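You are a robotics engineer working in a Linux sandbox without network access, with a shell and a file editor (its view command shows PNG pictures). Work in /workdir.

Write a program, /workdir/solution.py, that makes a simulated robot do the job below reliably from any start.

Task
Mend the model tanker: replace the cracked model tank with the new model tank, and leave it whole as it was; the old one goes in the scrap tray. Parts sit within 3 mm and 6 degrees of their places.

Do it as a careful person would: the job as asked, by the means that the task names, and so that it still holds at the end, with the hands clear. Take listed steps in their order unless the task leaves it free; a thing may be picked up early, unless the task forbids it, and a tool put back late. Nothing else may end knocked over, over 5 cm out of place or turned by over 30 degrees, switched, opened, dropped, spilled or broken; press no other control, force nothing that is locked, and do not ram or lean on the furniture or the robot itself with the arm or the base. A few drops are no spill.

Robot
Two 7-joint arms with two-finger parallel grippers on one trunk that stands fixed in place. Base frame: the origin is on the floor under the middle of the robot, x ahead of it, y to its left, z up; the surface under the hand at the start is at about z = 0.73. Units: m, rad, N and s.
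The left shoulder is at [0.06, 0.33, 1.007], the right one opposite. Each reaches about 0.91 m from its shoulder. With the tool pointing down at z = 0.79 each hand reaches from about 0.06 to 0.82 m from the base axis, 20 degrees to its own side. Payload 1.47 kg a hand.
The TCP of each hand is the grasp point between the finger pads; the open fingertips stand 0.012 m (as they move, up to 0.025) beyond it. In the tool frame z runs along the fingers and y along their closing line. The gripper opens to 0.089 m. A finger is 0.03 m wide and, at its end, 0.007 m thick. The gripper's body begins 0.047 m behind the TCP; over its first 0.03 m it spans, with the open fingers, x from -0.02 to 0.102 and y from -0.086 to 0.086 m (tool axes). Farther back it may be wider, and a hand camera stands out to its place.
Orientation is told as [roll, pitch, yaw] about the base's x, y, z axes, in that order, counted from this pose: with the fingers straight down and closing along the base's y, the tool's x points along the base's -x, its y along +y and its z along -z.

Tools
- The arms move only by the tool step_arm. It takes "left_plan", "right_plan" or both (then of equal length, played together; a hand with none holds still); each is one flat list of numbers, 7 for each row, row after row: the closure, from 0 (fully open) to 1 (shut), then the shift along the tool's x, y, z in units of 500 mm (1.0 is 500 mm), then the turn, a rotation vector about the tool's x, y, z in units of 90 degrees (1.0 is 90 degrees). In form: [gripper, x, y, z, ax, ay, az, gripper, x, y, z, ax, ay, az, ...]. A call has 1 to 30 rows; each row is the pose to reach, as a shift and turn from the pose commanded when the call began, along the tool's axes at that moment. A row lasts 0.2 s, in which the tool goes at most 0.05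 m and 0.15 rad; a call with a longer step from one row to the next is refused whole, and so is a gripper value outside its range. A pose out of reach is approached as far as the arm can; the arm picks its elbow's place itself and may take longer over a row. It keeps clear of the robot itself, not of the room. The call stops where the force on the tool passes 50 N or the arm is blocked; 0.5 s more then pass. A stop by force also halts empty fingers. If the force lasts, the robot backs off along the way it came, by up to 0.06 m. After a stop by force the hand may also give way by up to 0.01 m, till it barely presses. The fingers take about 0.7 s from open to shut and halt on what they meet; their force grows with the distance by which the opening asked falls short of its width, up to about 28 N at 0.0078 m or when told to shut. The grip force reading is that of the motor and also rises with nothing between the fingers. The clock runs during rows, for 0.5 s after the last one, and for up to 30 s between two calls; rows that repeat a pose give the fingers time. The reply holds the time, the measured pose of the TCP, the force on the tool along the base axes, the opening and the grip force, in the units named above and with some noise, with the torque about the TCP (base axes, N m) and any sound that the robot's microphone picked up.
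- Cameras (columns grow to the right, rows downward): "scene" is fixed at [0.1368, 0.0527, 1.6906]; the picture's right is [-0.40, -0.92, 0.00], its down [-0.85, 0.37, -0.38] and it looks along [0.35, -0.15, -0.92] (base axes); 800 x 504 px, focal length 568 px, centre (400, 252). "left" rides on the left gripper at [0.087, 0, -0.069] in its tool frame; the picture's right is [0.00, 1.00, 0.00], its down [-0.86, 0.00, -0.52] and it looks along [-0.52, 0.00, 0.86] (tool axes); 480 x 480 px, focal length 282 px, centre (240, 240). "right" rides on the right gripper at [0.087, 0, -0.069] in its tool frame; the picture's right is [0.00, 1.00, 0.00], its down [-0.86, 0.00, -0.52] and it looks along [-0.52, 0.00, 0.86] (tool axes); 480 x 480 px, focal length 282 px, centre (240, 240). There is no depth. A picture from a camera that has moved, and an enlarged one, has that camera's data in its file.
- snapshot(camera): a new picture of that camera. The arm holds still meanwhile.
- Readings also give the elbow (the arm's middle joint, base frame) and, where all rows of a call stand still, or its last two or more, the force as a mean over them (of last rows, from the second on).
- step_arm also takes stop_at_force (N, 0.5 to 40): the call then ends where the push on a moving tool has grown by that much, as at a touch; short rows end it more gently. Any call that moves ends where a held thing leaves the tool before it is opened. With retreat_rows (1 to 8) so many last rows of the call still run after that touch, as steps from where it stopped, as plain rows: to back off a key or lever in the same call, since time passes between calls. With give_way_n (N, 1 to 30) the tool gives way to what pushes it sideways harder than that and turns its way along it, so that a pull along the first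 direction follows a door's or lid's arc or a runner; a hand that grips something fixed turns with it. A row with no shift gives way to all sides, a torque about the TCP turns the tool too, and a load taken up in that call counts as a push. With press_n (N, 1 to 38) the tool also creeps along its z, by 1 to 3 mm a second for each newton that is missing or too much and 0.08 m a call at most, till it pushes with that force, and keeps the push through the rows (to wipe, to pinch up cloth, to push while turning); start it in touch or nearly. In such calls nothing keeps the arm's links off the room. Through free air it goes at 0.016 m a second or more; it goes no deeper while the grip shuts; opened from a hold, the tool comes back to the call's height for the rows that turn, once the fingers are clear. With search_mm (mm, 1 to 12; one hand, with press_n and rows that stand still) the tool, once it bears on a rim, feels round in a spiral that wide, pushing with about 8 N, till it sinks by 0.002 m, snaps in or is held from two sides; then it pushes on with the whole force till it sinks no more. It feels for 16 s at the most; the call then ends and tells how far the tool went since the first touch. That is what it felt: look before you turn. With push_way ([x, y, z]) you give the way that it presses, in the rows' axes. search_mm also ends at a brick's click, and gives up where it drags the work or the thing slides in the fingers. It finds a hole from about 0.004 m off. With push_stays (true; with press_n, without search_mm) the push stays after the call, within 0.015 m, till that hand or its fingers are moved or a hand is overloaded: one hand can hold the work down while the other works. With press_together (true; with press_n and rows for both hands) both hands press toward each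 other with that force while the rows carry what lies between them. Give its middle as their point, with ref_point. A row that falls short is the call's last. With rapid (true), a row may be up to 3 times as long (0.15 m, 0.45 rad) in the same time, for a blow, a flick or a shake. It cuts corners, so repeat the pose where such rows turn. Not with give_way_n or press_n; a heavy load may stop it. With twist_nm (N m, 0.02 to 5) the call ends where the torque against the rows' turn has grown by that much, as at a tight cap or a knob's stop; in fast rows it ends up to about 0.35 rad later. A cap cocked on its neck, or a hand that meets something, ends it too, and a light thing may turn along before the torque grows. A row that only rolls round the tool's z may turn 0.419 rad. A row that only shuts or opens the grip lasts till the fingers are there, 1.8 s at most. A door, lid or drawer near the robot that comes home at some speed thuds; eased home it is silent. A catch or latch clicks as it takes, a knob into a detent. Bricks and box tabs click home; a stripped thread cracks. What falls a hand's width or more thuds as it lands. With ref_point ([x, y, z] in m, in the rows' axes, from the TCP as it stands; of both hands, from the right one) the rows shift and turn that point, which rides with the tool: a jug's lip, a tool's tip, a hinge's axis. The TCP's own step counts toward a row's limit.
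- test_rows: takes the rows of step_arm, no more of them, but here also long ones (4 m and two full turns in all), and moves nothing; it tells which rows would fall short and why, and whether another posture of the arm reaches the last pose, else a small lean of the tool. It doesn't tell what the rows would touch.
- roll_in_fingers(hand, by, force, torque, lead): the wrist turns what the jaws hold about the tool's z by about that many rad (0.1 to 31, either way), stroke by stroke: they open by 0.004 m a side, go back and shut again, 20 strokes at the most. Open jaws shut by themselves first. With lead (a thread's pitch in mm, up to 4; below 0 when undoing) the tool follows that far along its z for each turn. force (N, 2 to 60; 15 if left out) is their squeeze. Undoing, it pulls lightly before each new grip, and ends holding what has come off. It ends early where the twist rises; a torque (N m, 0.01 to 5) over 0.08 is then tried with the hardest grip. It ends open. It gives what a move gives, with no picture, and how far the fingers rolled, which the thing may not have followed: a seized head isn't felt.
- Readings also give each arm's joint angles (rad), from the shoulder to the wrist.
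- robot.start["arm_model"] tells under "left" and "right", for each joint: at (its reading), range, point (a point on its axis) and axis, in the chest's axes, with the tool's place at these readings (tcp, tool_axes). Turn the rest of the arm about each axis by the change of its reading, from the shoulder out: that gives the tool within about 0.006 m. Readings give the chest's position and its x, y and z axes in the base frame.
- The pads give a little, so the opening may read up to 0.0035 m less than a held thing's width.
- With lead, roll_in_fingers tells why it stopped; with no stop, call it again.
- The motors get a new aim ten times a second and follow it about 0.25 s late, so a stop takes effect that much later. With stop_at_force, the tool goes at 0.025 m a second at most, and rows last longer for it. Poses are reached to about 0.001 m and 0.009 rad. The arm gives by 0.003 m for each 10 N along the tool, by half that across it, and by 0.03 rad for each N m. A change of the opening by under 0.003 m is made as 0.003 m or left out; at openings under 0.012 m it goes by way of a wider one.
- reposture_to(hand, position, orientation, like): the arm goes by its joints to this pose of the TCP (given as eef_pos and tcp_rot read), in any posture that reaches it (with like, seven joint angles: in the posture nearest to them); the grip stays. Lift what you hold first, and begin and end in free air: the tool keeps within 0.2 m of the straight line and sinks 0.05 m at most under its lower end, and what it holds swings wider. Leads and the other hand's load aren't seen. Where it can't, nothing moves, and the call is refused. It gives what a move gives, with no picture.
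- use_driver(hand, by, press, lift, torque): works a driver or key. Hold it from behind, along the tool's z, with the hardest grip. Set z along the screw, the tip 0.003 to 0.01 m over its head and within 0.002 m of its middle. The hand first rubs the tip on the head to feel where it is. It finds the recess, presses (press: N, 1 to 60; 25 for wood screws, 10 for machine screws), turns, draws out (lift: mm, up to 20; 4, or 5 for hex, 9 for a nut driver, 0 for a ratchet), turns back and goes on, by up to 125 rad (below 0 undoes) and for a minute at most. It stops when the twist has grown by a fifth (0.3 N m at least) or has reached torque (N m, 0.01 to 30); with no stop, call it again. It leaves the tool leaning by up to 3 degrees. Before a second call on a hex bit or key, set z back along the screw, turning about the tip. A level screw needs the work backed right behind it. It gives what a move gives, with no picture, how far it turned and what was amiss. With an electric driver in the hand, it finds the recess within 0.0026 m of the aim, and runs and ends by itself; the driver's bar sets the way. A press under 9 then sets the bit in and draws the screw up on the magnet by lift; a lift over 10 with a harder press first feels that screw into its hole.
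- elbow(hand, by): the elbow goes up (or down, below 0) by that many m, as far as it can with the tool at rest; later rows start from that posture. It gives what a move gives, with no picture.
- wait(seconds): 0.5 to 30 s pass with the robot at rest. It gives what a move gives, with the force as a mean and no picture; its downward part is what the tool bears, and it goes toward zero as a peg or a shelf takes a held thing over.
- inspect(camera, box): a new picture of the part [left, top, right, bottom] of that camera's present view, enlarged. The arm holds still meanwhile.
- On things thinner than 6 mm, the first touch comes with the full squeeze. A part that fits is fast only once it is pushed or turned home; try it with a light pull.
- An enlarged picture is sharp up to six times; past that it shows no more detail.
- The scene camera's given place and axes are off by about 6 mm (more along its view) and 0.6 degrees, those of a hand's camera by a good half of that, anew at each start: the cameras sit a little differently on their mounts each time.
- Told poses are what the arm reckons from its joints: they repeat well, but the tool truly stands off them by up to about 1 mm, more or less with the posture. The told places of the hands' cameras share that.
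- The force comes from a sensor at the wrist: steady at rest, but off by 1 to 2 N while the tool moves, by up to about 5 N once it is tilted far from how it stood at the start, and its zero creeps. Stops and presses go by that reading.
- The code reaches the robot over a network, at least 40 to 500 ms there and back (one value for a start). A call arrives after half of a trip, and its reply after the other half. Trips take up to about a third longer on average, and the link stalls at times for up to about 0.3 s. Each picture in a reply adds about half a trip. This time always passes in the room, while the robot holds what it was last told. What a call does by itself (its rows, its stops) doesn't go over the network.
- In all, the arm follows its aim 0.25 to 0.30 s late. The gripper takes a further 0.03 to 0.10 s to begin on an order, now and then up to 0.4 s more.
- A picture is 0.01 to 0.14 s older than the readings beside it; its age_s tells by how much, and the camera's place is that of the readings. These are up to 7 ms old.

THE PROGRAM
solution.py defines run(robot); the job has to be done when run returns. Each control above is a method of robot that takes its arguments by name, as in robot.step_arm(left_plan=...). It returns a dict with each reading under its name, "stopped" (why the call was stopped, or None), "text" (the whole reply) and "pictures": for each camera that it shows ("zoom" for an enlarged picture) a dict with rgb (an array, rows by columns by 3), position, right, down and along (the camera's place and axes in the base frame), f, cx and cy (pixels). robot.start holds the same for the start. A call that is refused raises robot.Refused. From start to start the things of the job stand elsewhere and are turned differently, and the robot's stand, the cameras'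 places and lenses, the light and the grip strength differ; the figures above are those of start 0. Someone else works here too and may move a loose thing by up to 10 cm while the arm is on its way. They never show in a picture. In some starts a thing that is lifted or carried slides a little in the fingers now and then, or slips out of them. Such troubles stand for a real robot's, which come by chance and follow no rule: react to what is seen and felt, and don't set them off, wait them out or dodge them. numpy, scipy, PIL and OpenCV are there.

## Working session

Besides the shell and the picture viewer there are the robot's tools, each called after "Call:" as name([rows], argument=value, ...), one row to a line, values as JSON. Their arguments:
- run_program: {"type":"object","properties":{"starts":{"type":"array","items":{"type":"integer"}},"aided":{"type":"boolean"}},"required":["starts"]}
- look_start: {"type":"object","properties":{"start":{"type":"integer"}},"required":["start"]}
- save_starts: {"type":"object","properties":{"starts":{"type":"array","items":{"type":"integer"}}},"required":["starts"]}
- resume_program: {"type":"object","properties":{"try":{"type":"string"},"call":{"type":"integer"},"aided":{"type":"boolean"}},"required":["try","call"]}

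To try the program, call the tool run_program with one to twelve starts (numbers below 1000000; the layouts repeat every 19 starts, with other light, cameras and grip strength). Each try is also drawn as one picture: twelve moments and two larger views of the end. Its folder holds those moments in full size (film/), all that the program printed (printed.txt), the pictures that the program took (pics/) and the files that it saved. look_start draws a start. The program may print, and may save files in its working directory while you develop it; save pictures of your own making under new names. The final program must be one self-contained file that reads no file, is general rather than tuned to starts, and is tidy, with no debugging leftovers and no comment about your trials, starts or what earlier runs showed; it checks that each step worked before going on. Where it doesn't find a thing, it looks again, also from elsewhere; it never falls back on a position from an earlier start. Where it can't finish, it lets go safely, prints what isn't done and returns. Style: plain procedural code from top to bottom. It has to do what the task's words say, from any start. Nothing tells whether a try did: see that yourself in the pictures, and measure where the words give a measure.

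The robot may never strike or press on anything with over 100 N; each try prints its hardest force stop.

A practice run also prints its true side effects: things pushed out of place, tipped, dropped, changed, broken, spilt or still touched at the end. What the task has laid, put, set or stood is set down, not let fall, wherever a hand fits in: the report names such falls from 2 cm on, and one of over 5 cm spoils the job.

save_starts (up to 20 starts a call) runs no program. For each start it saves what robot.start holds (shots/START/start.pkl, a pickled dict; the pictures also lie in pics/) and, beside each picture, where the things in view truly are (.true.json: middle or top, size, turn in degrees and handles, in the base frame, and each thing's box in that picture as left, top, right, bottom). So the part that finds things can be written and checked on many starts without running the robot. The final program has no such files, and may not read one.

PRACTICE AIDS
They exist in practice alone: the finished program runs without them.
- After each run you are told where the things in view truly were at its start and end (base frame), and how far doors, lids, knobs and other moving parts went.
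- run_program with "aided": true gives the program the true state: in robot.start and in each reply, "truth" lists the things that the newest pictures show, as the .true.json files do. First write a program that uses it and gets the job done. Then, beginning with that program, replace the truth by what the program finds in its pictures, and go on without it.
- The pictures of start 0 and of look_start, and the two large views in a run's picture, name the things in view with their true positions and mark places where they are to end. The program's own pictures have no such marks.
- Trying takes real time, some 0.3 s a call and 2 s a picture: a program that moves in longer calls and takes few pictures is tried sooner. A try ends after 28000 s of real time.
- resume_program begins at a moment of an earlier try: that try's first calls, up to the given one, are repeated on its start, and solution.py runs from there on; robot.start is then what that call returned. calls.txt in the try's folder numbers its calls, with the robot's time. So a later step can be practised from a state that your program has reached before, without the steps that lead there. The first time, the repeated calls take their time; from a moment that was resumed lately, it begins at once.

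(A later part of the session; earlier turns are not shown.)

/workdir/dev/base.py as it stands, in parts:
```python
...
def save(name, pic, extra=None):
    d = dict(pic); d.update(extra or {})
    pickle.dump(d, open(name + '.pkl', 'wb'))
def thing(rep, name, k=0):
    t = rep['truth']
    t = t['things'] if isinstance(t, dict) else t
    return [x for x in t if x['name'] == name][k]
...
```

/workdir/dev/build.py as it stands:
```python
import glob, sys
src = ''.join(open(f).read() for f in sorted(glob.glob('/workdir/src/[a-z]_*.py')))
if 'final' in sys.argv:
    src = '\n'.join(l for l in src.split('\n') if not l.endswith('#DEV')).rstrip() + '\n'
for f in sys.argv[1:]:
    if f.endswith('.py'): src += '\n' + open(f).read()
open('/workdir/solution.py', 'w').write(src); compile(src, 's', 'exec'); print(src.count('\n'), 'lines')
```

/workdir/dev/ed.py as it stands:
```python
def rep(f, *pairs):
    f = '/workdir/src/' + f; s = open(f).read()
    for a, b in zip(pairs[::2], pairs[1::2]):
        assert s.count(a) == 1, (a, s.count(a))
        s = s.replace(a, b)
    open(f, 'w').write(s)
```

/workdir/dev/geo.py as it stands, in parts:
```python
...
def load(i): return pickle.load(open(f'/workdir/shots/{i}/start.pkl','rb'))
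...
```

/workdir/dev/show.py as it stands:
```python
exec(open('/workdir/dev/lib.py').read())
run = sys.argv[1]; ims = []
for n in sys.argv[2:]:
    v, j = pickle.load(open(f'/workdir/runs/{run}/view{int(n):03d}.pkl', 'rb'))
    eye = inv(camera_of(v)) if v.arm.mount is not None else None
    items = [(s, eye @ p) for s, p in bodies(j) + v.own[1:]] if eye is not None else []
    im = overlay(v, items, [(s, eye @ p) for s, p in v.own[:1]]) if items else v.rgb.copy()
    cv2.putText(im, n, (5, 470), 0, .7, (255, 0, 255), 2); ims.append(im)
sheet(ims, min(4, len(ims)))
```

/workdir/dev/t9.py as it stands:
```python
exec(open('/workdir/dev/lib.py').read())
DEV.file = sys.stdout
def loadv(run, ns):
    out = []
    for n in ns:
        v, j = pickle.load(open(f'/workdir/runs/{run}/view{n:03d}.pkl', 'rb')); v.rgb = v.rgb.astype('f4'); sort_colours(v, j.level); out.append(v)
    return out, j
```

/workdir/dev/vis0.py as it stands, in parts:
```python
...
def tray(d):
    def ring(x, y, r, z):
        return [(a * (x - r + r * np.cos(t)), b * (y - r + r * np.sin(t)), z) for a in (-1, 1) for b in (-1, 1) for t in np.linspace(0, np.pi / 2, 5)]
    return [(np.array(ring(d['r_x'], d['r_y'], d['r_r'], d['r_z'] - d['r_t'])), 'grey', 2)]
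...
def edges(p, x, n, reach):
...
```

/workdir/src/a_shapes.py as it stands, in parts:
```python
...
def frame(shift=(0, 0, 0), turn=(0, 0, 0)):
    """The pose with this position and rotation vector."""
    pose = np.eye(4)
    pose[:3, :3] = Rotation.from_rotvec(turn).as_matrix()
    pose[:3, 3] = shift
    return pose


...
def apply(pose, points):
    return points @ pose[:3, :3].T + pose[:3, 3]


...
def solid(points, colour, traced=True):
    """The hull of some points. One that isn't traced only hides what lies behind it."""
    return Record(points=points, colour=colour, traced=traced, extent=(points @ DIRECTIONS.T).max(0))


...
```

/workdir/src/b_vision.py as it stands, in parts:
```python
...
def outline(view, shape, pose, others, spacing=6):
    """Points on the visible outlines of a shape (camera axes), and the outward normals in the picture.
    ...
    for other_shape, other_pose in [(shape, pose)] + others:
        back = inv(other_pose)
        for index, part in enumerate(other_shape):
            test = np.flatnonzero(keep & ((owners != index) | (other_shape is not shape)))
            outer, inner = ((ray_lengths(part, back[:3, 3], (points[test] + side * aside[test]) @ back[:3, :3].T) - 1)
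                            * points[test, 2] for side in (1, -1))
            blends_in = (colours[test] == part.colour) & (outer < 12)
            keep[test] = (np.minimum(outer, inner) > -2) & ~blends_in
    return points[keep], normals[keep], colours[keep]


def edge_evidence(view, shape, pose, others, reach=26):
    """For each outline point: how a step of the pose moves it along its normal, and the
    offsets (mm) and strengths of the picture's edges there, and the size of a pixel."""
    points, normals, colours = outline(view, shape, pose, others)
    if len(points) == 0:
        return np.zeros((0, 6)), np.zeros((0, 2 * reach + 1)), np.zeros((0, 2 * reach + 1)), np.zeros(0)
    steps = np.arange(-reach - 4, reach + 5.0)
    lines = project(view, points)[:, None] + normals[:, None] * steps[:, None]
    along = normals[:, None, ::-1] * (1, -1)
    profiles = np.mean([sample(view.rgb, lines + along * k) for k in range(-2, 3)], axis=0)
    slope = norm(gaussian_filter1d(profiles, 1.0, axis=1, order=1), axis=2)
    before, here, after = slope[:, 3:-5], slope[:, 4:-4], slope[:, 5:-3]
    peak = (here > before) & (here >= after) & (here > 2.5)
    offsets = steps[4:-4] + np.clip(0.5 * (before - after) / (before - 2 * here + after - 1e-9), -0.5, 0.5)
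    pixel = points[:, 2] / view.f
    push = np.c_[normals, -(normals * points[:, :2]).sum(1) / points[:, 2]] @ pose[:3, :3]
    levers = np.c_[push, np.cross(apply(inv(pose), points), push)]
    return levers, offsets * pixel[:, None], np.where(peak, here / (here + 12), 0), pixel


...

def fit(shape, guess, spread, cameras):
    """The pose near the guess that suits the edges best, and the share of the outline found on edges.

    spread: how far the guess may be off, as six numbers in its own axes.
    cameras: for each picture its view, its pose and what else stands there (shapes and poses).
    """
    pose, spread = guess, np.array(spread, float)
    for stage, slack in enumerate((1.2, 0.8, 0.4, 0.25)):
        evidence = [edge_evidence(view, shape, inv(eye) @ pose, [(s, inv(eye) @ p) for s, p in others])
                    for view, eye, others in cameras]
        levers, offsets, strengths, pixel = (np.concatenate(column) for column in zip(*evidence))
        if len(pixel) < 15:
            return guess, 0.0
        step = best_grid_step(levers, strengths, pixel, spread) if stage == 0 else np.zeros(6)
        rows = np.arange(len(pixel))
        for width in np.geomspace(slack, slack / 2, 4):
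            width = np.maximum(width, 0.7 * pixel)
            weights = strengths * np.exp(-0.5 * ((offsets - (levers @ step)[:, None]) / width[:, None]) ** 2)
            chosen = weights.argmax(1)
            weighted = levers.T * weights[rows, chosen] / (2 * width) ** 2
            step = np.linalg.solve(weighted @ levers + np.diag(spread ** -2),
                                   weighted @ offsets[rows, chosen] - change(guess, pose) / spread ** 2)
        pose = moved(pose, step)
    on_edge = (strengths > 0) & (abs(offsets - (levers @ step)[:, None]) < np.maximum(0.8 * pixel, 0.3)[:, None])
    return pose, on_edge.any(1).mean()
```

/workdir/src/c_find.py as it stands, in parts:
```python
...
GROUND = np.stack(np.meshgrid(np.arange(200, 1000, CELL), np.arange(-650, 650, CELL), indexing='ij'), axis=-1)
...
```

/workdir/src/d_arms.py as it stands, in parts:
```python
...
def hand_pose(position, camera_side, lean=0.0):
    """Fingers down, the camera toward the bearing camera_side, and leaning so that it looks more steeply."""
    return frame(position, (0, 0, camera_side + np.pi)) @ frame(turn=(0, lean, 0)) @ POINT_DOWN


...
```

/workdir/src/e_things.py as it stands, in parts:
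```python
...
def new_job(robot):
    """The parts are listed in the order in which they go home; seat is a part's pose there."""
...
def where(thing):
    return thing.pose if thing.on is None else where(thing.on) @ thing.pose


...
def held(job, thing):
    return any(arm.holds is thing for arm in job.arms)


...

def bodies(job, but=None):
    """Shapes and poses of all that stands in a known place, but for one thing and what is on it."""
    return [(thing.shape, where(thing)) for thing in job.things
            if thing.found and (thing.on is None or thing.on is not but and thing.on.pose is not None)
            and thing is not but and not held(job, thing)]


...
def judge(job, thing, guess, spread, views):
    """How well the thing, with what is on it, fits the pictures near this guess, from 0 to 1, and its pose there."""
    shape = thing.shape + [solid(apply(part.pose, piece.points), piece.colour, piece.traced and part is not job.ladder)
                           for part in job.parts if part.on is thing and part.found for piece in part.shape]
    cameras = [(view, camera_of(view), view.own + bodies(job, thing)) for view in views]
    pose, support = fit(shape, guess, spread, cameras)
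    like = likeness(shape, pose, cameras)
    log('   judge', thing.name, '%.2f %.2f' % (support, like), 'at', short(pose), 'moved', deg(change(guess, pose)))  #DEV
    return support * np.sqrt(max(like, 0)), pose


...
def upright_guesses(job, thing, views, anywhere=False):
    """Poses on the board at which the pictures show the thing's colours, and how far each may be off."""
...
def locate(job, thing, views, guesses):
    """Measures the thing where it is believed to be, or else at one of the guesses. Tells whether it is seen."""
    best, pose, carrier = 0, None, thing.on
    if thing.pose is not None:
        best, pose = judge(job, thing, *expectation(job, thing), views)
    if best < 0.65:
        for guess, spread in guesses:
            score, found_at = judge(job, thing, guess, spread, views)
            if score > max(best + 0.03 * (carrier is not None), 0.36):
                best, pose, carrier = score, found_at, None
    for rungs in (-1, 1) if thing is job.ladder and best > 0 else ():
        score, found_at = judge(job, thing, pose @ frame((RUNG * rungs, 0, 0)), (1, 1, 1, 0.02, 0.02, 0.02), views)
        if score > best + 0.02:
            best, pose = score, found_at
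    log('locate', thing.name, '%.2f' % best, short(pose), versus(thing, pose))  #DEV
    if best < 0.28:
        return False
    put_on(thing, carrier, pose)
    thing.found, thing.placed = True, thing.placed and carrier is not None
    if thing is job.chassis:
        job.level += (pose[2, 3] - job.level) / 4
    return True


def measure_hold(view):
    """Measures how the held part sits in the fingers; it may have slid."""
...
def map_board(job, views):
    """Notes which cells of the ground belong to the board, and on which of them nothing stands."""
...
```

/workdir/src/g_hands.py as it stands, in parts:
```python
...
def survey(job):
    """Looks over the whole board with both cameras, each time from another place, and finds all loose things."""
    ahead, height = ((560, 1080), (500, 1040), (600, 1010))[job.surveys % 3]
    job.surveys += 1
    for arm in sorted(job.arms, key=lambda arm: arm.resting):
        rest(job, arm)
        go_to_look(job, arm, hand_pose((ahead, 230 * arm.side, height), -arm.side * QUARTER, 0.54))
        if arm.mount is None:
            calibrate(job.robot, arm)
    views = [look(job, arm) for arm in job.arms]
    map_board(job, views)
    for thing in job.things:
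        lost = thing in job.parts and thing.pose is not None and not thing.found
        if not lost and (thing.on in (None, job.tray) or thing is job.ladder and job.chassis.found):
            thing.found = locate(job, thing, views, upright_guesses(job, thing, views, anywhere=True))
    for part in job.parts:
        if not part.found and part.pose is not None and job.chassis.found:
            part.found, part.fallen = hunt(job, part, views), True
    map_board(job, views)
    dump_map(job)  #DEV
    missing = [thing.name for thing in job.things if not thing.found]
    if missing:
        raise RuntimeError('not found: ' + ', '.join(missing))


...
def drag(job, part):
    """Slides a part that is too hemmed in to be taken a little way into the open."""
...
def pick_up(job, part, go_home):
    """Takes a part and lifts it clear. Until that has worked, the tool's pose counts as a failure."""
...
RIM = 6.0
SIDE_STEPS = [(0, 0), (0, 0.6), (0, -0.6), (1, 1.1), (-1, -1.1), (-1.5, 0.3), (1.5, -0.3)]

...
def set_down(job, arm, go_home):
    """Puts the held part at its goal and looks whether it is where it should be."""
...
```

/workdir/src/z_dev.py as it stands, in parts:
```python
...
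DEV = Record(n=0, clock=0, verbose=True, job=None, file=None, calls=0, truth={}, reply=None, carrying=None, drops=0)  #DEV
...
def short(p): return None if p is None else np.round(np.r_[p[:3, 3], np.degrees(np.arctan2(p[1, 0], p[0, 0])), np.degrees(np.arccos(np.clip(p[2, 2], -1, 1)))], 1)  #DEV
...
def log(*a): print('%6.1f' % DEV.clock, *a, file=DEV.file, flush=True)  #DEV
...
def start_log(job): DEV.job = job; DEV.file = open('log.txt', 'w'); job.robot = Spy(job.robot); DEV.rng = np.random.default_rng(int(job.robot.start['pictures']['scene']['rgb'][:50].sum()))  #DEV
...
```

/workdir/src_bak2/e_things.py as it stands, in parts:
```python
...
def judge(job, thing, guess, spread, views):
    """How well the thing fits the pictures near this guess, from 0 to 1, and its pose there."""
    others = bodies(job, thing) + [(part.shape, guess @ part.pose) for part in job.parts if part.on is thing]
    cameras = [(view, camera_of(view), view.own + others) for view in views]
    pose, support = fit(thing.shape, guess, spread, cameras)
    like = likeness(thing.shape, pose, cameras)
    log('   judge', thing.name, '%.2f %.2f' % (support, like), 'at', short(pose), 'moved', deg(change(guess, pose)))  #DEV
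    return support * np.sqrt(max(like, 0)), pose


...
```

View /workdir/v/a.png

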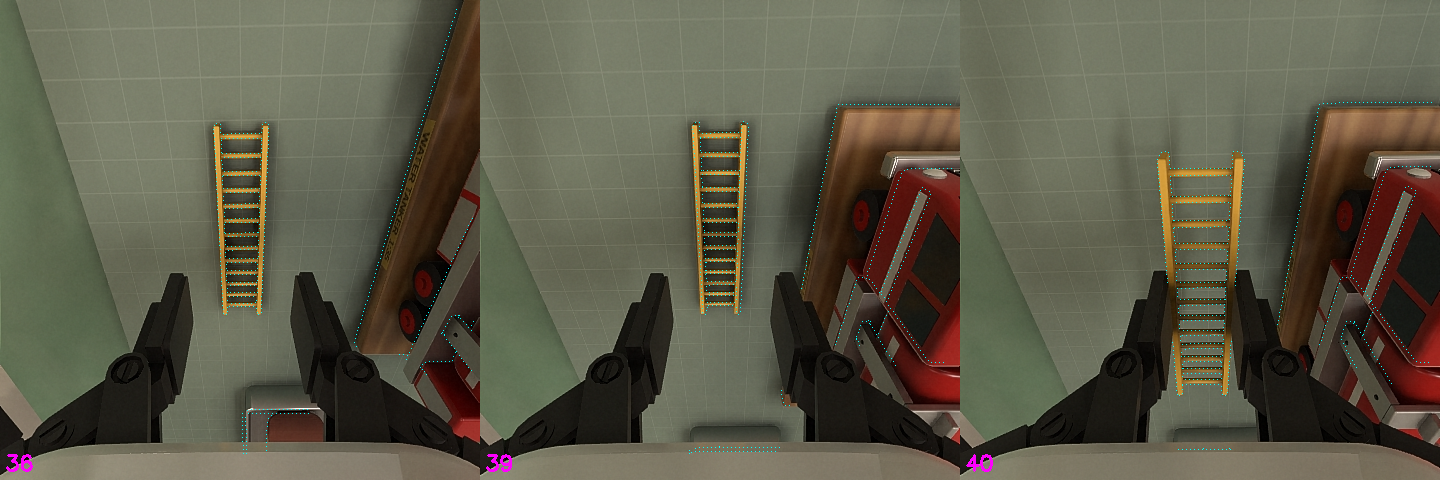

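```bash
cd /workdir; grep -h "judge scrap\|locate scrap\|view" runs/026_start29/log.txt | grep -B1 "scrap" | cut -c1-150 | head -40; grep -h -A3 "chassis has moved" runs/024_start2/log.txt | head -3 | cut -c1-100; awk '$1>425 && $1<440' runs/024_start2/log.txt | grep "locate chassis" | cut -c1-150
```

```text
  19.2 view 3 c12
  19.2    judge scrap tray 0.44 0.82 at [ 453.2 -234.5  739.2   91.3    0. ] moved [-4.58 -0.85  0.05 -0.   -0.01 -3.7 ]
  19.2    judge scrap tray 0.23 0.76 at [ 445.3 -235.2  738.8  109.4    0. ] moved [ 5.9  -3.57 -0.37  0.    0.01 -0.58]
  19.2    judge scrap tray 0.22 0.77 at [ 462.8 -234.2  739.6 -103.9    0. ] moved [ 5.44 -3.9   0.41 -0.    0.01  1.15]
  19.2    judge scrap tray 0.33 0.77 at [ 439.6 -233.2  740.3   91.1    0. ] moved [-3.23 -3.65  1.07 -0.   -0.04  1.1 ]
  19.2 locate scrap tray 0.40 [ 453.2 -234.5  739.2   91.3    0. ] ERR [ 1.2 -1.5  0.2] yaw 2.3 tilt 0
--
 192.1 view 18 c95
 192.1    judge scrap tray 0.35 0.91 at [ 450.5 -232.7  739.    90.3    0. ] moved [ 1.82  2.75  0.16 -0.    0.01 -0.95]
 192.1    judge scrap tray 0.05 0.36 at [ 490.5 -281.6  738.9   36.2    0. ] moved [ 5.58 -3.4   0.07  0.   -0.01  1.22]
 192.1    judge scrap tray 0.09 0.39 at [ 483.7 -300.6  738.7  149.9    0. ] moved [-7.98 -1.63 -0.21 -0.    0.   -0.15]
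 192.1    judge scrap tray 0.07 0.33 at [ 414.5 -309.9  738.6   40.6    0. ] moved [-7.23  6.21 -0.29 -0.    0.    0.62]
 192.1    judge scrap tray 0.12 0.27 at [ 408.6 -293.3  738.6   16.6    0. ] moved [-5.89  6.43 -0.22 -0.    0.    1.6 ]
 192.1 locate scrap tray 0.33 [ 450.5 -232.7  739.    90.3    0. ] ERR [-1.5  0.3  0. ] yaw 1.3 tilt 0
 202.5 view 19 c100
 202.5    judge scrap tray 0.49 0.86 at [ 450.6 -232.3  738.9   90.4    0. ] moved [ 0.42 -0.11  0.06 -0.   -0.01  0.01]
 202.5    judge scrap tray 0.14 0.30 at [ 481.3 -257.8  739.5   51.1    0. ] moved [ 4.61  7.34  0.61 -0.    0.    1.06]
 202.5    judge scrap tray 0.09 0.16 at [ 483.3 -273.3  737.5   48.1    0. ] moved [ 6.16  6.12 -1.39 -0.03 -0.04 -1.88]
 202.5    judge scrap tray 0.10 0.15 at [ 449.3 -297.4  739.6  132.1    0. ] moved [-6.15 -7.    0.71  0.01 -0.01 -2.94]
 202.5    judge scrap tray 0.13 0.17 at [ 441.5 -285.1  737.9  179.8    0. ] moved [ 2.52  3.15 -0.96  0.01  0.01 -0.2 ]
 202.5 locate scrap tray 0.45 [ 450.6 -232.3  738.9   90.4    0. ] ERR [-1.4  0.7 -0.1] yaw 1.4 tilt 0
--
 464.3 view 43 c244
 464.3    judge scrap tray 0.64 0.79 at [ 450.5 -231.9  739.    90.3    0. ] moved [ 0.43  0.1   0.22 -0.01  0.02 -0.05]
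 464.3    judge scrap tray 0.14 0.12 at [ 489.  -269.4  738.7   54.1    0. ] moved [ 3.35 -3.82 -0.11  0.    0.   -0.92]
 464.3    judge scrap tray 0.22 0.28 at [ 476.7 -250.8  738.5   48.5    0. ] moved [ 5.93  4.09 -0.3  -0.   -0.   -1.46]
 464.3    judge scrap tray 0.19 0.10 at [ 480.1 -278.6  738.6   45.2    0. ] moved [ 5.35 -6.15 -0.2   0.    0.    0.21]
 464.3    judge scrap tray 0.15 0.07 at [ 486.1 -282.3  738.8   39.5    0. ] moved [ 4.04  1.49  0.01  0.    0.   -0.51]
 464.3 locate scrap tray 0.57 [ 450.5 -231.9  739.    90.3    0. ] ERR [-1.5  1.1  0. ] yaw 1.3 tilt 0
 436.3 TROUBLE the chassis has moved
 442.4       c187 right [590.7 -33.  905.5] off [ 0.   0.1 -0.3] F [-0.7, 0.0, -0.5] open 62.4 elb -
 442.4 plan rear strap 6.6 right tilt 0.19 0.00 w 62 c 0 cam -1.0 to [464.  190.  739.9  -1.1   0. ]
 428.0 locate chassis 0.59 [591.8   9.9 739.1 -91.1   0.1] ERR [-0.8 -3.1  0.5] yaw -0.1 tilt 0
 436.3 locate chassis 0.52 [591.9  13.9 738.7 -91.1   0.1] ERR [-0.7  0.9  0.1] yaw -0.1 tilt 0
```

```bash
cd /workdir; python - <<'E'
import json, glob, collections
d = collections.defaultdict(list)
for s in range(19):
    f = glob.glob(f'shots/{s}/pics/*scene*.true.json')
    t = json.load(open(f[0])); t = t['things'] if isinstance(t, dict) else t
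    for x in t: d[x['name']].append((s, tuple(x.get('size', ()))))
for k, v in d.items(): print(k, len(v), collections.Counter(x[1] for x in v).most_common(20))
E
python dev/show.py 026_start29 3 18 19
```

```text
model tanker chassis 19 [((0.26, 0.1, 0.103), 19)]
new model tank 19 [((0.12, 0.054, 0.053), 19)]
tanker ladder 19 [((0.132, 0.028, 0.01), 19)]
model tank strap 38 [((0.014, 0.062, 0.06), 38)]
cracked model tank 19 [((0.12, 0.054, 0.053), 19)]
scrap tin 19 [((0.164, 0.094), 19)]
scrap tray 19 [((0.17, 0.1, 0.024), 19)]
tanker project board 18 [((0.76, 0.32, 0.018), 18)]
tanker leaflet 1 [((0.42, 0.193, 0.265), 1)]
```

View /workdir/v/a.png

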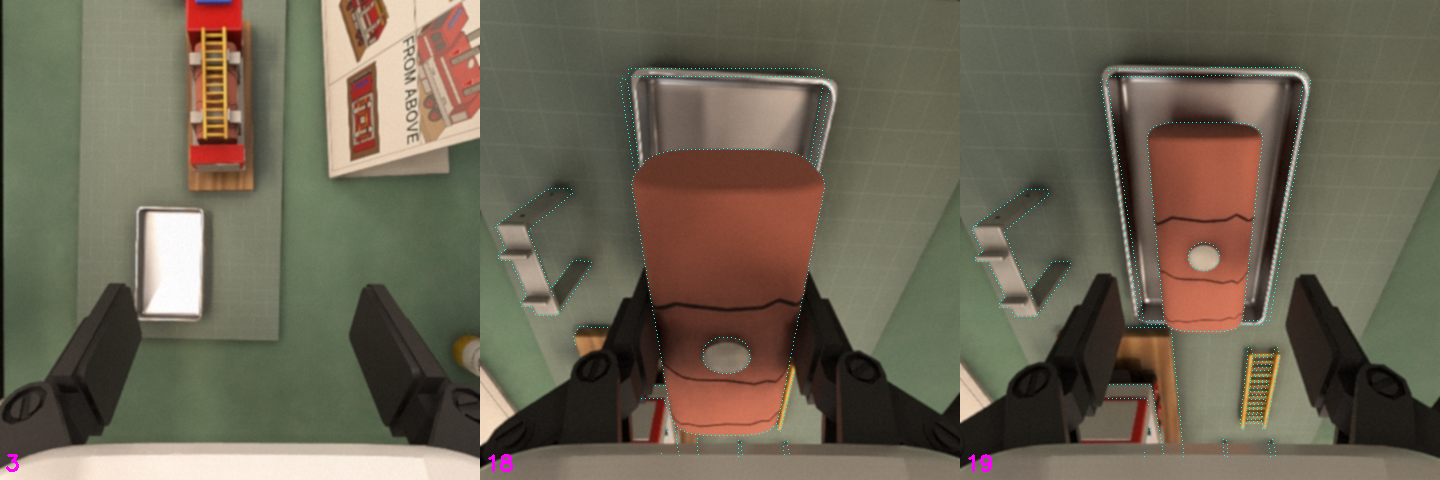

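```bash
cd /workdir; python - <<'E'
exec(open('dev/ed.py').read())
rep('b_vision.py', 'def fit(shape, guess, spread, cameras):', 'def fit(shape, guess, spread, cameras, leeway=0.3):',
 '''    cameras: for each picture its view, its pose and what else stands there (shapes and poses).
''', '''    cameras: for each picture its view, its pose and what else stands there (shapes and poses).
    leeway: how near to an edge a point of the outline has to be to count as on it.
''', 'np.maximum(0.8 * pixel, 0.3)[:, None])', 'np.maximum(0.8 * pixel, leeway)[:, None])',
 'return points[keep], normals[keep], colours[keep]', 'return points[keep], normals[keep]',
 'points, normals, colours = outline(', 'points, normals = outline(')
rep('e_things.py', '''    """How well the thing, with what is on it, fits the pictures near this guess, from 0 to 1, and its pose there."""
    shape = thing.shape + [solid(apply(part.pose, piece.points), piece.colour, piece.traced and part is not job.ladder)
                           for part in job.parts if part.on is thing and part.found for piece in part.shape]
''', '''    """How well the thing fits the pictures near this guess, from 0 to 1, and its pose there.

    The chassis is fitted together with the parts on it. The tray's shiny rim shows no sharp edges.
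    """
    riders = [part for part in job.parts if part.found and part.on is thing is job.chassis]
    shape = thing.shape + [solid(apply(part.pose, piece.points), piece.colour, piece.traced and part is not job.ladder)
                           for part in riders for piece in part.shape]
''', 'pose, support = fit(shape, guess, spread, cameras)\n    like', 'pose, support = fit(shape, guess, spread, cameras, 1.2 if thing is job.tray else 0.3)\n    like',
'''    if best < 0.65:
        for guess, spread in guesses:
            score, found_at = judge(job, thing, guess, spread, views)
            if score > max(best + 0.03 * (carrier is not None), 0.36):
                best, pose, carrier = score, found_at, None
''', '''    for guess, spread in guesses if best < 0.65 else ():
        for _ in range(2):
            score, guess = judge(job, thing, guess, spread, views)
            if score > max(best + 0.03, 0.36):
                best, pose, carrier = score, guess, None
''')
rep('g_hands.py', '''    ahead, height = ((560, 1080), (500, 1040), (600, 1010))[job.surveys % 3]
''', '''    ahead, height = ((560, 1080), (530, 1040), (600, 1010))[job.surveys % 3]
    middle = 0 if job.board is None else GROUND[job.board][:, 1].mean()
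''', 'hand_pose((ahead, 230 * arm.side, height)', 'hand_pose((ahead, middle + 230 * arm.side, height)',
'(-1.5, 0.3), (1.5, -0.3)]', '(-1.5, 0.3), (1.5, -0.3), (0, 1.7), (0, -1.7)]')
E
cat dev/lib.py | head -20; grep -n "outline(" dev/lib.py
cat > dev/t16.py <<'E'
exec(open('/workdir/dev/t9.py').read())
import re
from multiprocessing import Pool
cv2.setNumThreads(1); DEV.file = open('/tmp/log.txt', 'w')
items = []
for f in sorted(glob.glob('/workdir/runs/026_*/log.txt')):
    n = []
    for l in open(f):
        m = re.search(r' view (\d+) ', l)
        if m: n.append(int(m.group(1)))
        elif re.search(r' c\d+ (left|right)', l): n = []
        m = re.search(r'locate scrap tray (\S+) \[(.*?)\] ERR \[(.*?)\] yaw (\S+)', l)
        if m: items.append((f.split('/')[-2], n[-2:], float(m.group(1)), np.array(m.group(2).split(), float), np.array(m.group(3).split(), float), float(m.group(4))))
def one(it):
    run, n, s, at, e, ey = it
    views, job = loadv(run, n)
    for v in views:
        if v.arm.holds: measure_hold(v)
    if job.board is None: map_board(job, views); locate(job, job.chassis, views, upright_guesses(job, job.chassis, views, True))
    import io; DEV.file = io.StringIO()
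    ok = locate(job, job.tray, views, upright_guesses(job, job.tray, views, len(n) > 1))
    sc = re.search(r'locate scrap tray (\S+)', DEV.file.getvalue()).group(1)
    p = short(job.tray.pose); res = '%s %s old %.2f new %s err %s yaw %.1f (old %.1f)' % (run[4:], n, s, sc, np.round(p[:3] - at[:3] + e, 1), (p[3] - at[3] + ey + 90) % 180 - 90, ey)
    wrong = [judge(job, job.tray, job.tray.pose @ frame(d), (3, 3, 1.2, .003, .003, .02), views)[0] for d in ((25, 0, 0), (0, 25, 0), (-60, 0, 0), (50, 50, 0))]
    return res + ' wrong ' + str(np.round(wrong, 2))
with Pool(2) as p:
    for r in p.map(one, items): print(r)
E
python dev/build.py; OMP_NUM_THREADS=1 OPENBLAS_NUM_THREADS=1 python dev/t16.py
```

```text
import glob, pickle, sys, json, time
import numpy as np
from PIL import Image
np.set_printoptions(precision=2, suppress=True, linewidth=220)
src = ''.join(open(f).read() for f in sorted(glob.glob('/workdir/src/[a-z]_*.py')))
exec(compile(src, 'src', 'exec'))
def LD(f): return pickle.load(open('/workdir/runs/' + f + '.pkl', 'rb'))
NOM = np.eye(4); NOM[:3, :3] = Rotation.from_matrix(np.c_[[0, 1, 0], [-0.856, 0, -0.517], [-0.517, 0, 0.856]]).as_matrix(); NOM[:3, 3] = [87, 0, -69.5]
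def oldview(p):
    T = np.eye(4); T[:3, :3] = Rotation.from_matrix(np.c_[p['right'], p['down'], p['along']]).as_matrix(); T[:3, 3] = np.array(p['position']) * 1000
    return Record(rgb=p['rgb'].astype('f4'), f=p['f'], centre=np.array([p['cx'], p['cy']]) - .5, tool=T @ inv(NOM), opening=p.get('opening', .0888) * 1000)
def deg(v): return np.r_[v[:3], np.degrees(v[3:])]
def overlay(view, items, others=(), z=1):
    im = np.clip(view.rgb, 0, 255).astype('u1')
    if z > 1: im = cv2.resize(im, None, fx=z, fy=z, interpolation=cv2.INTER_CUBIC)
    for k, (s, p) in enumerate(items):
        pts, n, c = outline(view, s, p, [o for j, o in enumerate(items) if j != k] + list(others), 4)
        for q, m in zip((project(view, pts) + .5) * z - .5, n):
            im[int(round(q[1])), int(round(q[0]))] = (0, 255, 255)
    return im
17:        pts, n, c = outline(view, s, p, [o for j, o in enumerate(items) if j != k] + list(others), 4)
1653 lines
start20 [2, 3] old 0.93 new 0.93 err [ 0.2  2.2 -0.4] yaw 0.8 (old 0.8) wrong [0.56 0.28 0.33 0.02]
start20 [19] old 0.59 new 0.82 err [-2.9 -0.4 -0.2] yaw 0.9 (old 0.9) wrong [0.33 0.38 0.39 0.02]
start20 [20] old 0.56 new 0.42 err [-0.7 -0.5 -2.1] yaw 0.9 (old 0.8) wrong [0.21 0.21 0.3  0.08]
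start20 [37, 38] old 0.52 new 0.59 err [-0.1  2.1  0. ] yaw 0.7 (old 0.6) wrong [0.31 0.22 0.22 0.02]
start20 [44, 45] old 0.89 new 0.61 err [-0.   1.9  0.1] yaw 0.7 (old 0.6) wrong [0.4  0.31 0.29 0.05]
start21 [2, 3] old 0.70 new 0.70 err [-0.7  2.1 -0.1] yaw 0.2 (old 0.2) wrong [0.34 0.24 0.24 0.03]
start21 [18] old 0.49 new 0.74 err [-0.9 -0.7 -1.2] yaw -0.7 (old -0.7) wrong [0.21 0.41 0.33 0.  ]
start21 [19] old 0.39 new 0.45 err [-0.7 -0.3  0.5] yaw -0.3 (old -0.4) wrong [0.24 0.21 0.21 0.09]
start21 [41, 42] old 0.85 new 0.61 err [-0.3  1.7  1.3] yaw 0.1 (old 0.1) wrong [0.31 0.21 0.21 0.03]
start22 [2, 3] old 0.74 new 0.84 err [-1.3 -0.7  3. ] yaw 0.1 (old 0.1) wrong [0.54 0.25 0.36 0.05]
start22 [18] old 0.60 new 0.72 err [-0.6  0.7 -0.7] yaw -0.1 (old -0.1) wrong [0.38 0.28 0.37 0.  ]
start22 [19] old 0.57 new 0.44 err [-0.9  0.7 -0.7] yaw 0.3 (old 0.2) wrong [0.28 0.22 0.26 0.1 ]
start22 [41, 42] old 0.47 new 0.39 err [ 0.3 -2.2  0.4] yaw 0.0 (old -0.1) wrong [0.26 0.16 0.15 0.07]
start23 [2, 3] old 0.71 new 0.71 err [-0.8 -0.5  0.1] yaw 0.4 (old 0.4) wrong [0.36 0.19 0.22 0.04]
start23 [18] old 0.51 new 0.71 err [ 0.4  0.3 -1.3] yaw -0.3 (old -0.3) wrong [0.24 0.34 0.24 0.  ]
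start23 [19] old 0.55 new 0.48 err [ 0.   0.8 -1.4] yaw 0.3 (old 0.1) wrong [0.29 0.21 0.31 0.08]
start23 [42, 43] old 0.77 new 0.56 err [-0.8 -0.1 -0.1] yaw 0.4 (old 0.4) wrong [0.29 0.19 0.15 0.03]
start24 [2, 3] old 0.84 new 0.84 err [0.1 2.  1. ] yaw 0.1 (old 0.1) wrong [0.4  0.28 0.32 0.05]
start24 [18] old 0.50 new 0.83 err [3.4 0.9 0.5] yaw 0.2 (old 0.2) wrong [0.27 0.42 0.38 0.  ]
start24 [19] old 0.45 new 0.42 err [ 1.9  1.  -0.5] yaw -0.1 (old -0.3) wrong [0.22 0.23 0.21 0.12]
start24 [40, 41] old 0.65 new 0.61 err [0.6 1.9 0.4] yaw 0.0 (old -0.1) wrong [0.37 0.26 0.21 0.03]
start25 [2, 3] old 0.88 new 0.88 err [-0.1  0.4  1.1] yaw -0.2 (old -0.2) wrong [0.43 0.43 0.32 0.03]
start25 [18] old 0.62 new 0.78 err [ 0.1 -2.2 -1.2] yaw -0.1 (old -0.1) wrong [0.22 0.36 0.   0.12]
start25 [19] old 0.58 new 0.43 err [ 0.4 -2.3 -0.9] yaw 0.1 (old 0.0) wrong [0.23 0.2  0.17 0.11]
start25 [40, 41] old 0.74 new 0.53 err [-0.6 -0.1  0.6] yaw -0.2 (old -0.2) wrong [0.31 0.24 0.15 0.02]
start26 [2, 3] old 0.86 new 0.86 err [-0.8  1.5  0.8] yaw 0.7 (old 0.7) wrong [0.54 0.36 0.28 0.02]
start26 [19] old 0.43 new 0.88 err [2.  0.1 0.4] yaw 0.8 (old 0.8) wrong [0.29 0.4  0.42 0.  ]
start26 [20] old 0.44 new 0.42 err [-0.5  2.5 -0.5] yaw 0.4 (old 0.9) wrong [0.27 0.25 0.28 0.11]
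start26 [41, 42] old 0.65 new 0.57 err [-1.1  1.1  0.3] yaw 0.6 (old 0.8) wrong [0.22 0.27 0.13 0.01]
start27 [2, 3] old 0.87 new 0.87 err [0.5 1.  0.9] yaw 0.2 (old 0.2) wrong [0.56 0.21 0.4  0.04]
start27 [18] old 0.52 new 0.74 err [0.6 0.1 0.5] yaw 0.4 (old 0.4) wrong [0.21 0.42 0.36 0.  ]
start27 [19] old 0.58 new 0.48 err [0.8 0.1 0. ] yaw 0.4 (old 0.3) wrong [0.28 0.22 0.22 0.11]
start27 [40, 41] old 0.67 new 0.44 err [-0.3  1.   0. ] yaw 0.0 (old 0.1) wrong [0.32 0.15 0.34 0.04]
start28 [2, 3] old 0.78 new 0.78 err [0.3 1.  0.9] yaw 0.6 (old 0.6) wrong [0.44 0.29 0.27 0.03]
start28 [18] old 0.49 new 0.69 err [-1.8 -2.6 -1.6] yaw 0.6 (old 0.6) wrong [0.28 0.29 0.27 0.  ]
start28 [19] old 0.63 new 0.48 err [-0.1 -2.5  0.2] yaw 0.2 (old 0.6) wrong [0.28 0.2  0.28 0.03]
start28 [40, 41] old 0.67 new 0.63 err [-0.8  0.8  0.2] yaw 0.5 (old 0.5) wrong [0.37 0.22 0.34 0.01]
start29 [2, 3] old 0.40 new 0.63 err [0.2 0.8 3.1] yaw 0.0 (old 2.3) wrong [0.34 0.29 0.22 0.02]
start29 [18] old 0.33 new 0.78 err [-1.5  0.3  0. ] yaw 1.3 (old 1.3) wrong [0.2  0.31 0.28 0.  ]
start29 [19] old 0.45 new 0.56 err [ 0.2 -0.2  0.7] yaw 0.2 (old 1.4) wrong [0.31 0.21 0.36 0.05]
start29 [42, 43] old 0.57 new 0.48 err [0.2 1.1 0.8] yaw 0.1 (old 1.3) wrong [0.23 0.2  0.16 0.01]
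start30 [2, 3] old 0.86 new 0.86 err [0.5 1.7 0.8] yaw 0.3 (old 0.3) wrong [0.43 0.29 0.33 0.06]
start30 [18] old 0.51 new 0.71 err [-0.7  1.7 -0.9] yaw 0.4 (old 0.4) wrong [0.33 0.42 0.3  0.  ]
start30 [19] old 0.57 new 0.46 err [-0.4  1.6 -0.9] yaw 0.1 (old 0.2) wrong [0.35 0.24 0.26 0.11]
start30 [44, 45] old 0.77 new 0.59 err [0.1 1.8 1.3] yaw 0.2 (old 0.2) wrong [0.32 0.23 0.2  0.03]
start31 [2, 3] old 0.83 new 0.83 err [-0.2  1.1  0.8] yaw -0.1 (old -0.1) wrong [0.48 0.32 0.2  0.02]
start31 [18] old 0.48 new 0.73 err [-0.9  2.7 -0.9] yaw -0.5 (old -0.5) wrong [0.2  0.46 0.29 0.  ]
start31 [19] old 0.51 new 0.40 err [ 0.6  2.2 -0.5] yaw -0.3 (old -0.5) wrong [0.24 0.22 0.29 0.1 ]
start31 [44, 45] old 0.71 new 0.67 err [0.  1.5 0.7] yaw -0.2 (old -0.2) wrong [0.36 0.28 0.3  0.03]
```

```bash
cd /workdir; sed -i 's/pts, n, c = outline/pts, n = outline/' dev/lib.py; python - <<'E'
exec(open('dev/ed.py').read())
rep('e_things.py', '''def bodies(job, but=None):
    """Shapes and poses of all that stands in a known place, but for one thing and what is on it."""
    return [(thing.shape, where(thing)) for thing in job.things
            if thing.found and (thing.on is None or thing.on is not but and thing.on.pose is not None)
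            and thing is not but and not held(job, thing)]
''', '''def riders(job, thing):
    """The parts that sit fast on a thing; only the chassis has any."""
    return [part for part in job.parts if part.found and part.on is thing is job.chassis]


def bodies(job, but=None):
    """Shapes and poses of all that stands in a known place, but for one thing and its riders."""
    left_out = [but] + riders(job, but) + [arm.holds for arm in job.arms]
    return [(thing.shape, where(thing)) for thing in job.things
            if thing.found and (thing.on or thing).pose is not None and all(thing is not other for other in left_out)]
''', '''    The chassis is fitted together with the parts on it. The tray's shiny rim shows no sharp edges.
    """
    riders = [part for part in job.parts if part.found and part.on is thing is job.chassis]
''', '''    Its riders are fitted along with it. The tray's shiny rim shows no sharp edges.
    """
''', 'for part in riders for piece', 'for part in riders(job, thing) for piece')
E
python dev/build.py; OMP_NUM_THREADS=1 OPENBLAS_NUM_THREADS=1 python dev/t16.py | awk '{print $1,$2,$3,$4,$5,$6,$7,$8, $(NF-4),$(NF-3),$(NF-2),$(NF-1),$NF}' | grep -v "\[2, 3\]\|\[18\]"
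```

```text
1657 lines
start20 [19] old 0.59 new 0.82 err [-2.9 wrong [0.33 0.38 0.39 0.02]
start20 [20] old 0.56 new 0.65 err [-0.7 [0.34 0.33 0.35 0.1 ]
start20 [37, 38] old 0.52 new 0.86 err [0.51 0.24 0.28 0. ]
start20 [44, 45] old 0.89 new 0.89 err wrong [0.6 0.47 0.34 0.05]
start21 [19] old 0.39 new 0.71 err [-0.7 wrong [0.43 0.32 0.28 0.16]
start21 [41, 42] old 0.85 new 0.89 err wrong [0.44 0.31 0.3 0.01]
start22 [19] old 0.57 new 0.68 err [-0.9 wrong [0.53 0.26 0.33 0.15]
start22 [41, 42] old 0.47 new 0.57 err wrong [0.37 0.22 0.25 0.09]
start23 [19] old 0.55 new 0.77 err [ wrong [0.54 0.25 0.39 0.13]
start23 [42, 43] old 0.77 new 0.83 err wrong [0.45 0.3 0.23 0.02]
start24 [19] old 0.45 new 0.62 err [ wrong [0.35 0.35 0.28 0.17]
start24 [40, 41] old 0.65 new 0.86 err wrong [0.52 0.43 0.26 0.01]
start25 [19] old 0.58 new 0.72 err [ wrong [0.34 0.35 0.3 0.13]
start25 [40, 41] old 0.74 new 0.84 err wrong [0.47 0.39 0.22 0.02]
start26 [19] old 0.43 new 0.88 err [2. [0.29 0.4 0.42 0. ]
start26 [20] old 0.44 new 0.68 err [-0.5 wrong [0.5 0.4 0.35 0.15]
start26 [41, 42] old 0.65 new 0.77 err wrong [0.31 0.34 0.21 0.01]
start27 [19] old 0.58 new 0.75 err [0.8 [0.49 0.36 0.28 0.2 ]
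start27 [40, 41] old 0.67 new 0.70 err wrong [0.48 0.24 0.64 0.03]
start28 [19] old 0.63 new 0.76 err [ wrong [0.47 0.32 0.33 0.07]
start28 [40, 41] old 0.67 new 0.93 err wrong [0.55 0.31 0.36 0.01]
start29 [19] old 0.45 new 0.86 err [ wrong [0.54 0.29 0.47 0.07]
start29 [42, 43] old 0.57 new 0.69 err wrong [0.36 0.26 0.25 0.01]
start30 [19] old 0.57 new 0.72 err [-0.4 wrong [0.65 0.4 0.33 0.17]
start30 [44, 45] old 0.77 new 0.88 err wrong [0.48 0.36 0.29 0.04]
start31 [19] old 0.51 new 0.61 err [ wrong [0.41 0.33 0.33 0.15]
start31 [44, 45] old 0.71 new 0.74 err wrong [0.39 0.29 0.31 0.03]
```

```bash
cd /workdir; python - <<'E'
exec(open('dev/ed.py').read())
rep('e_things.py', "and all(thing is not other for other in left_out)]", "and thing not in left_out]")
E
cat > dev/x5.py <<'E'
exec(open('/workdir/dev/lib.py').read())
import re
ims = []
for run in ['026_start21', '026_start22', '026_start25', '026_start27']:
    n = None; got = []
    for l in open(f'/workdir/runs/{run}/log.txt'):
        m = re.search(r' view (\d+) ', l)
        if m: n = int(m.group(1))
        if re.search('locate new tank', l) and n > 3: got.append(n)
    for n in (got[0], got[-1]):
        v, j = pickle.load(open(f'/workdir/runs/{run}/view{n:03d}.pkl', 'rb'))
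        ims.append(cv2.resize(v.rgb[20:380, 90:390], None, fx=1.2, fy=1.2))
Image.fromarray(np.vstack([np.hstack(ims[:4]), np.hstack(ims[4:])])).save('/workdir/v/a.png')
E
python dev/x5.py
```

```text
(no output)
```

View /workdir/v/a.png

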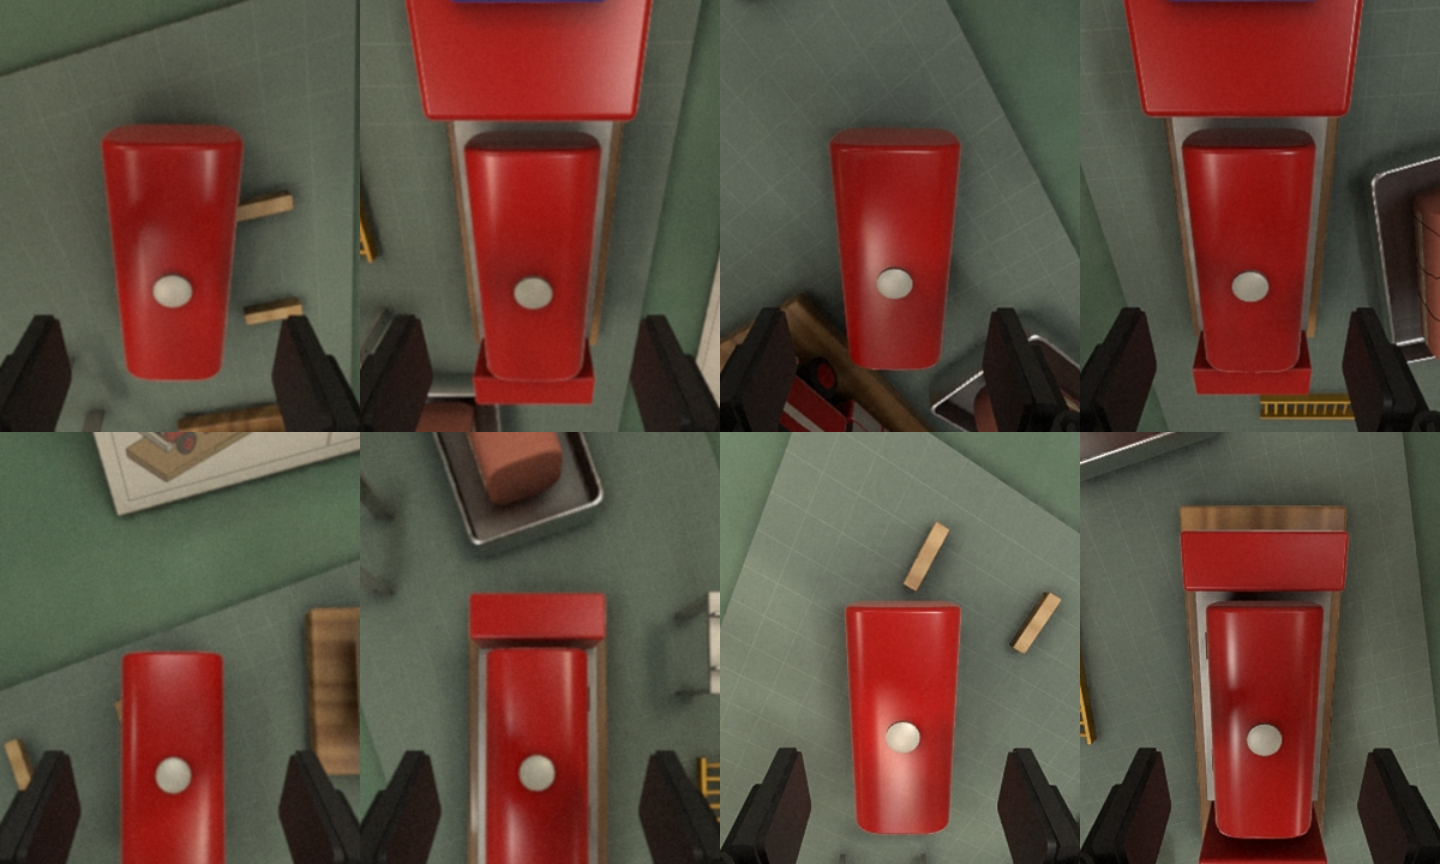

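```bash
cd /workdir; cat > dev/o_drag.py <<'E'
def run(robot):
    job = new_job(robot); start_log(job); survey(job)
    def test(part):
        before = where(part)[:3, 3].copy()
        try: drag(job, part)
        except RuntimeError as e: print(e); survey(job)
        print(part.name, before.round(), short(where(part)))
    test(job.tanks[1])
    for part in (job.ladder, job.straps[1]):
        pick_up(job, part, False); set_down(job, part.on, False); test(part)
E
python dev/build.py dev/o_drag.py
```

```text
1668 lines
```

Call:
run_program(starts=[2,10], aided=true)

```text
start 2: the program ran to its end; ended at 235 s after 97 calls; force stops 0; side effects: none; picture: runs/027_start2/film.png
truly, at the start (base frame, m): model tanker chassis middle [0.593, 0.032, 0.79], turned -91.0 degrees; new model tank middle [0.586, 0.315, 0.765], turned 75.0 degrees; tanker ladder middle [0.593, 0.014, 0.842], turned -91.0 degrees; model tank strap middle [0.594, 0.05, 0.814], turned -91.0 degrees; model tank strap middle [0.592, -0.022, 0.814], turned -91.0 degrees; cracked model tank middle [0.593, 0.014, 0.81], turned -91.0 degrees; scrap tin top [0.505, -0.23, 0.743], turned -91.0 degrees; scrap tray middle [0.505, -0.23, 0.751], turned -91.0 degrees; tanker project board middle [0.519, 0.03, 0.739], turned -91.0 degrees
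truly, at the end (base frame, m): model tanker chassis middle [0.593, 0.032, 0.79], turned -91.0 degrees; new model tank middle [0.586, 0.315, 0.765], turned 75.0 degrees; tanker ladder middle [0.465, 0.024, 0.744], turned -91.0 degrees; model tank strap middle [0.593, 0.05, 0.814], turned -91.0 degrees; model tank strap middle [0.412, 0.202, 0.746], turned -4.0 degrees; cracked model tank middle [0.593, 0.014, 0.81], turned -91.0 degrees; scrap tin top [0.505, -0.23, 0.743], turned -91.0 degrees; tanker project board middle [0.519, 0.03, 0.739], turned -91.0 degrees; scrap tray middle [0.505, -0.23, 0.751], turned -91.0 degrees; tanker leaflet middle [0.821, 0.048, 0.863], turned -86.0 degrees
new tank [586. 314. 739.] [586.5 315.4 738.7  74.8   0. ]
ladder [464.  22. 741.] [463.8  22.8 739.8 -90.7   0. ]
the rear strap is not where it was
rear strap [465. 191. 739.] [439.6 190.7 751.5  65.3  91.3]

start 10: the program ran to its end; ended at 183 s after 94 calls; force stops 0; side effects: none; picture: runs/027_start10/film.png
truly, at the start (base frame, m): model tanker chassis middle [0.527, 0.009, 0.79], turned -89.0 degrees; new model tank middle [0.458, 0.228, 0.765], turned -53.0 degrees; tanker ladder middle [0.527, -0.009, 0.842], turned -89.0 degrees; model tank strap middle [0.527, 0.027, 0.814], turned -89.0 degrees; model tank strap middle [0.528, -0.045, 0.814], turned -89.0 degrees; cracked model tank middle [0.527, -0.009, 0.81], turned -89.0 degrees; scrap tin top [0.452, -0.233, 0.743], turned -91.0 degrees; tanker project board middle [0.467, 0.027, 0.739], turned -91.0 degrees; scrap tray middle [0.452, -0.233, 0.751], turned -91.0 degrees; tanker leaflet middle [0.787, 0.117, 0.863], turned -87.0 degrees
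truly, at the end (base frame, m): model tanker chassis middle [0.527, 0.009, 0.79], turned -89.0 degrees; new model tank middle [0.458, 0.229, 0.765], turned -53.0 degrees; tanker ladder middle [0.393, -0.004, 0.744], turned -89.0 degrees; model tank strap middle [0.527, 0.027, 0.814], turned -89.0 degrees; model tank strap middle [0.544, -0.208, 0.746], turned -11.0 degrees; cracked model tank middle [0.527, -0.009, 0.81], turned -89.0 degrees; scrap tin top [0.452, -0.233, 0.743], turned -91.0 degrees; scrap tray middle [0.452, -0.233, 0.751], turned -91.0 degrees; tanker project board middle [0.467, 0.027, 0.739], turned -91.0 degrees; yellow resin bottle middle [0.927, -0.377, 0.792], turned -98.0 degrees; teal resin bottle middle [0.897, -0.472, 0.792], turned -118.0 degrees; tanker leaflet middle [0.787, 0.117, 0.863], turned -87.0 degrees
new tank [457. 228. 739.] [457.  229.3 737.7 -52.6   0. ]
ladder [393.  -2. 739.] [392.2  -2.2 738.2 -89.3   0. ]
the rear strap is not where it was
rear strap [ 560. -218.  738.] [ 567.5 -224.3  743.8   17.2   89.5]
```

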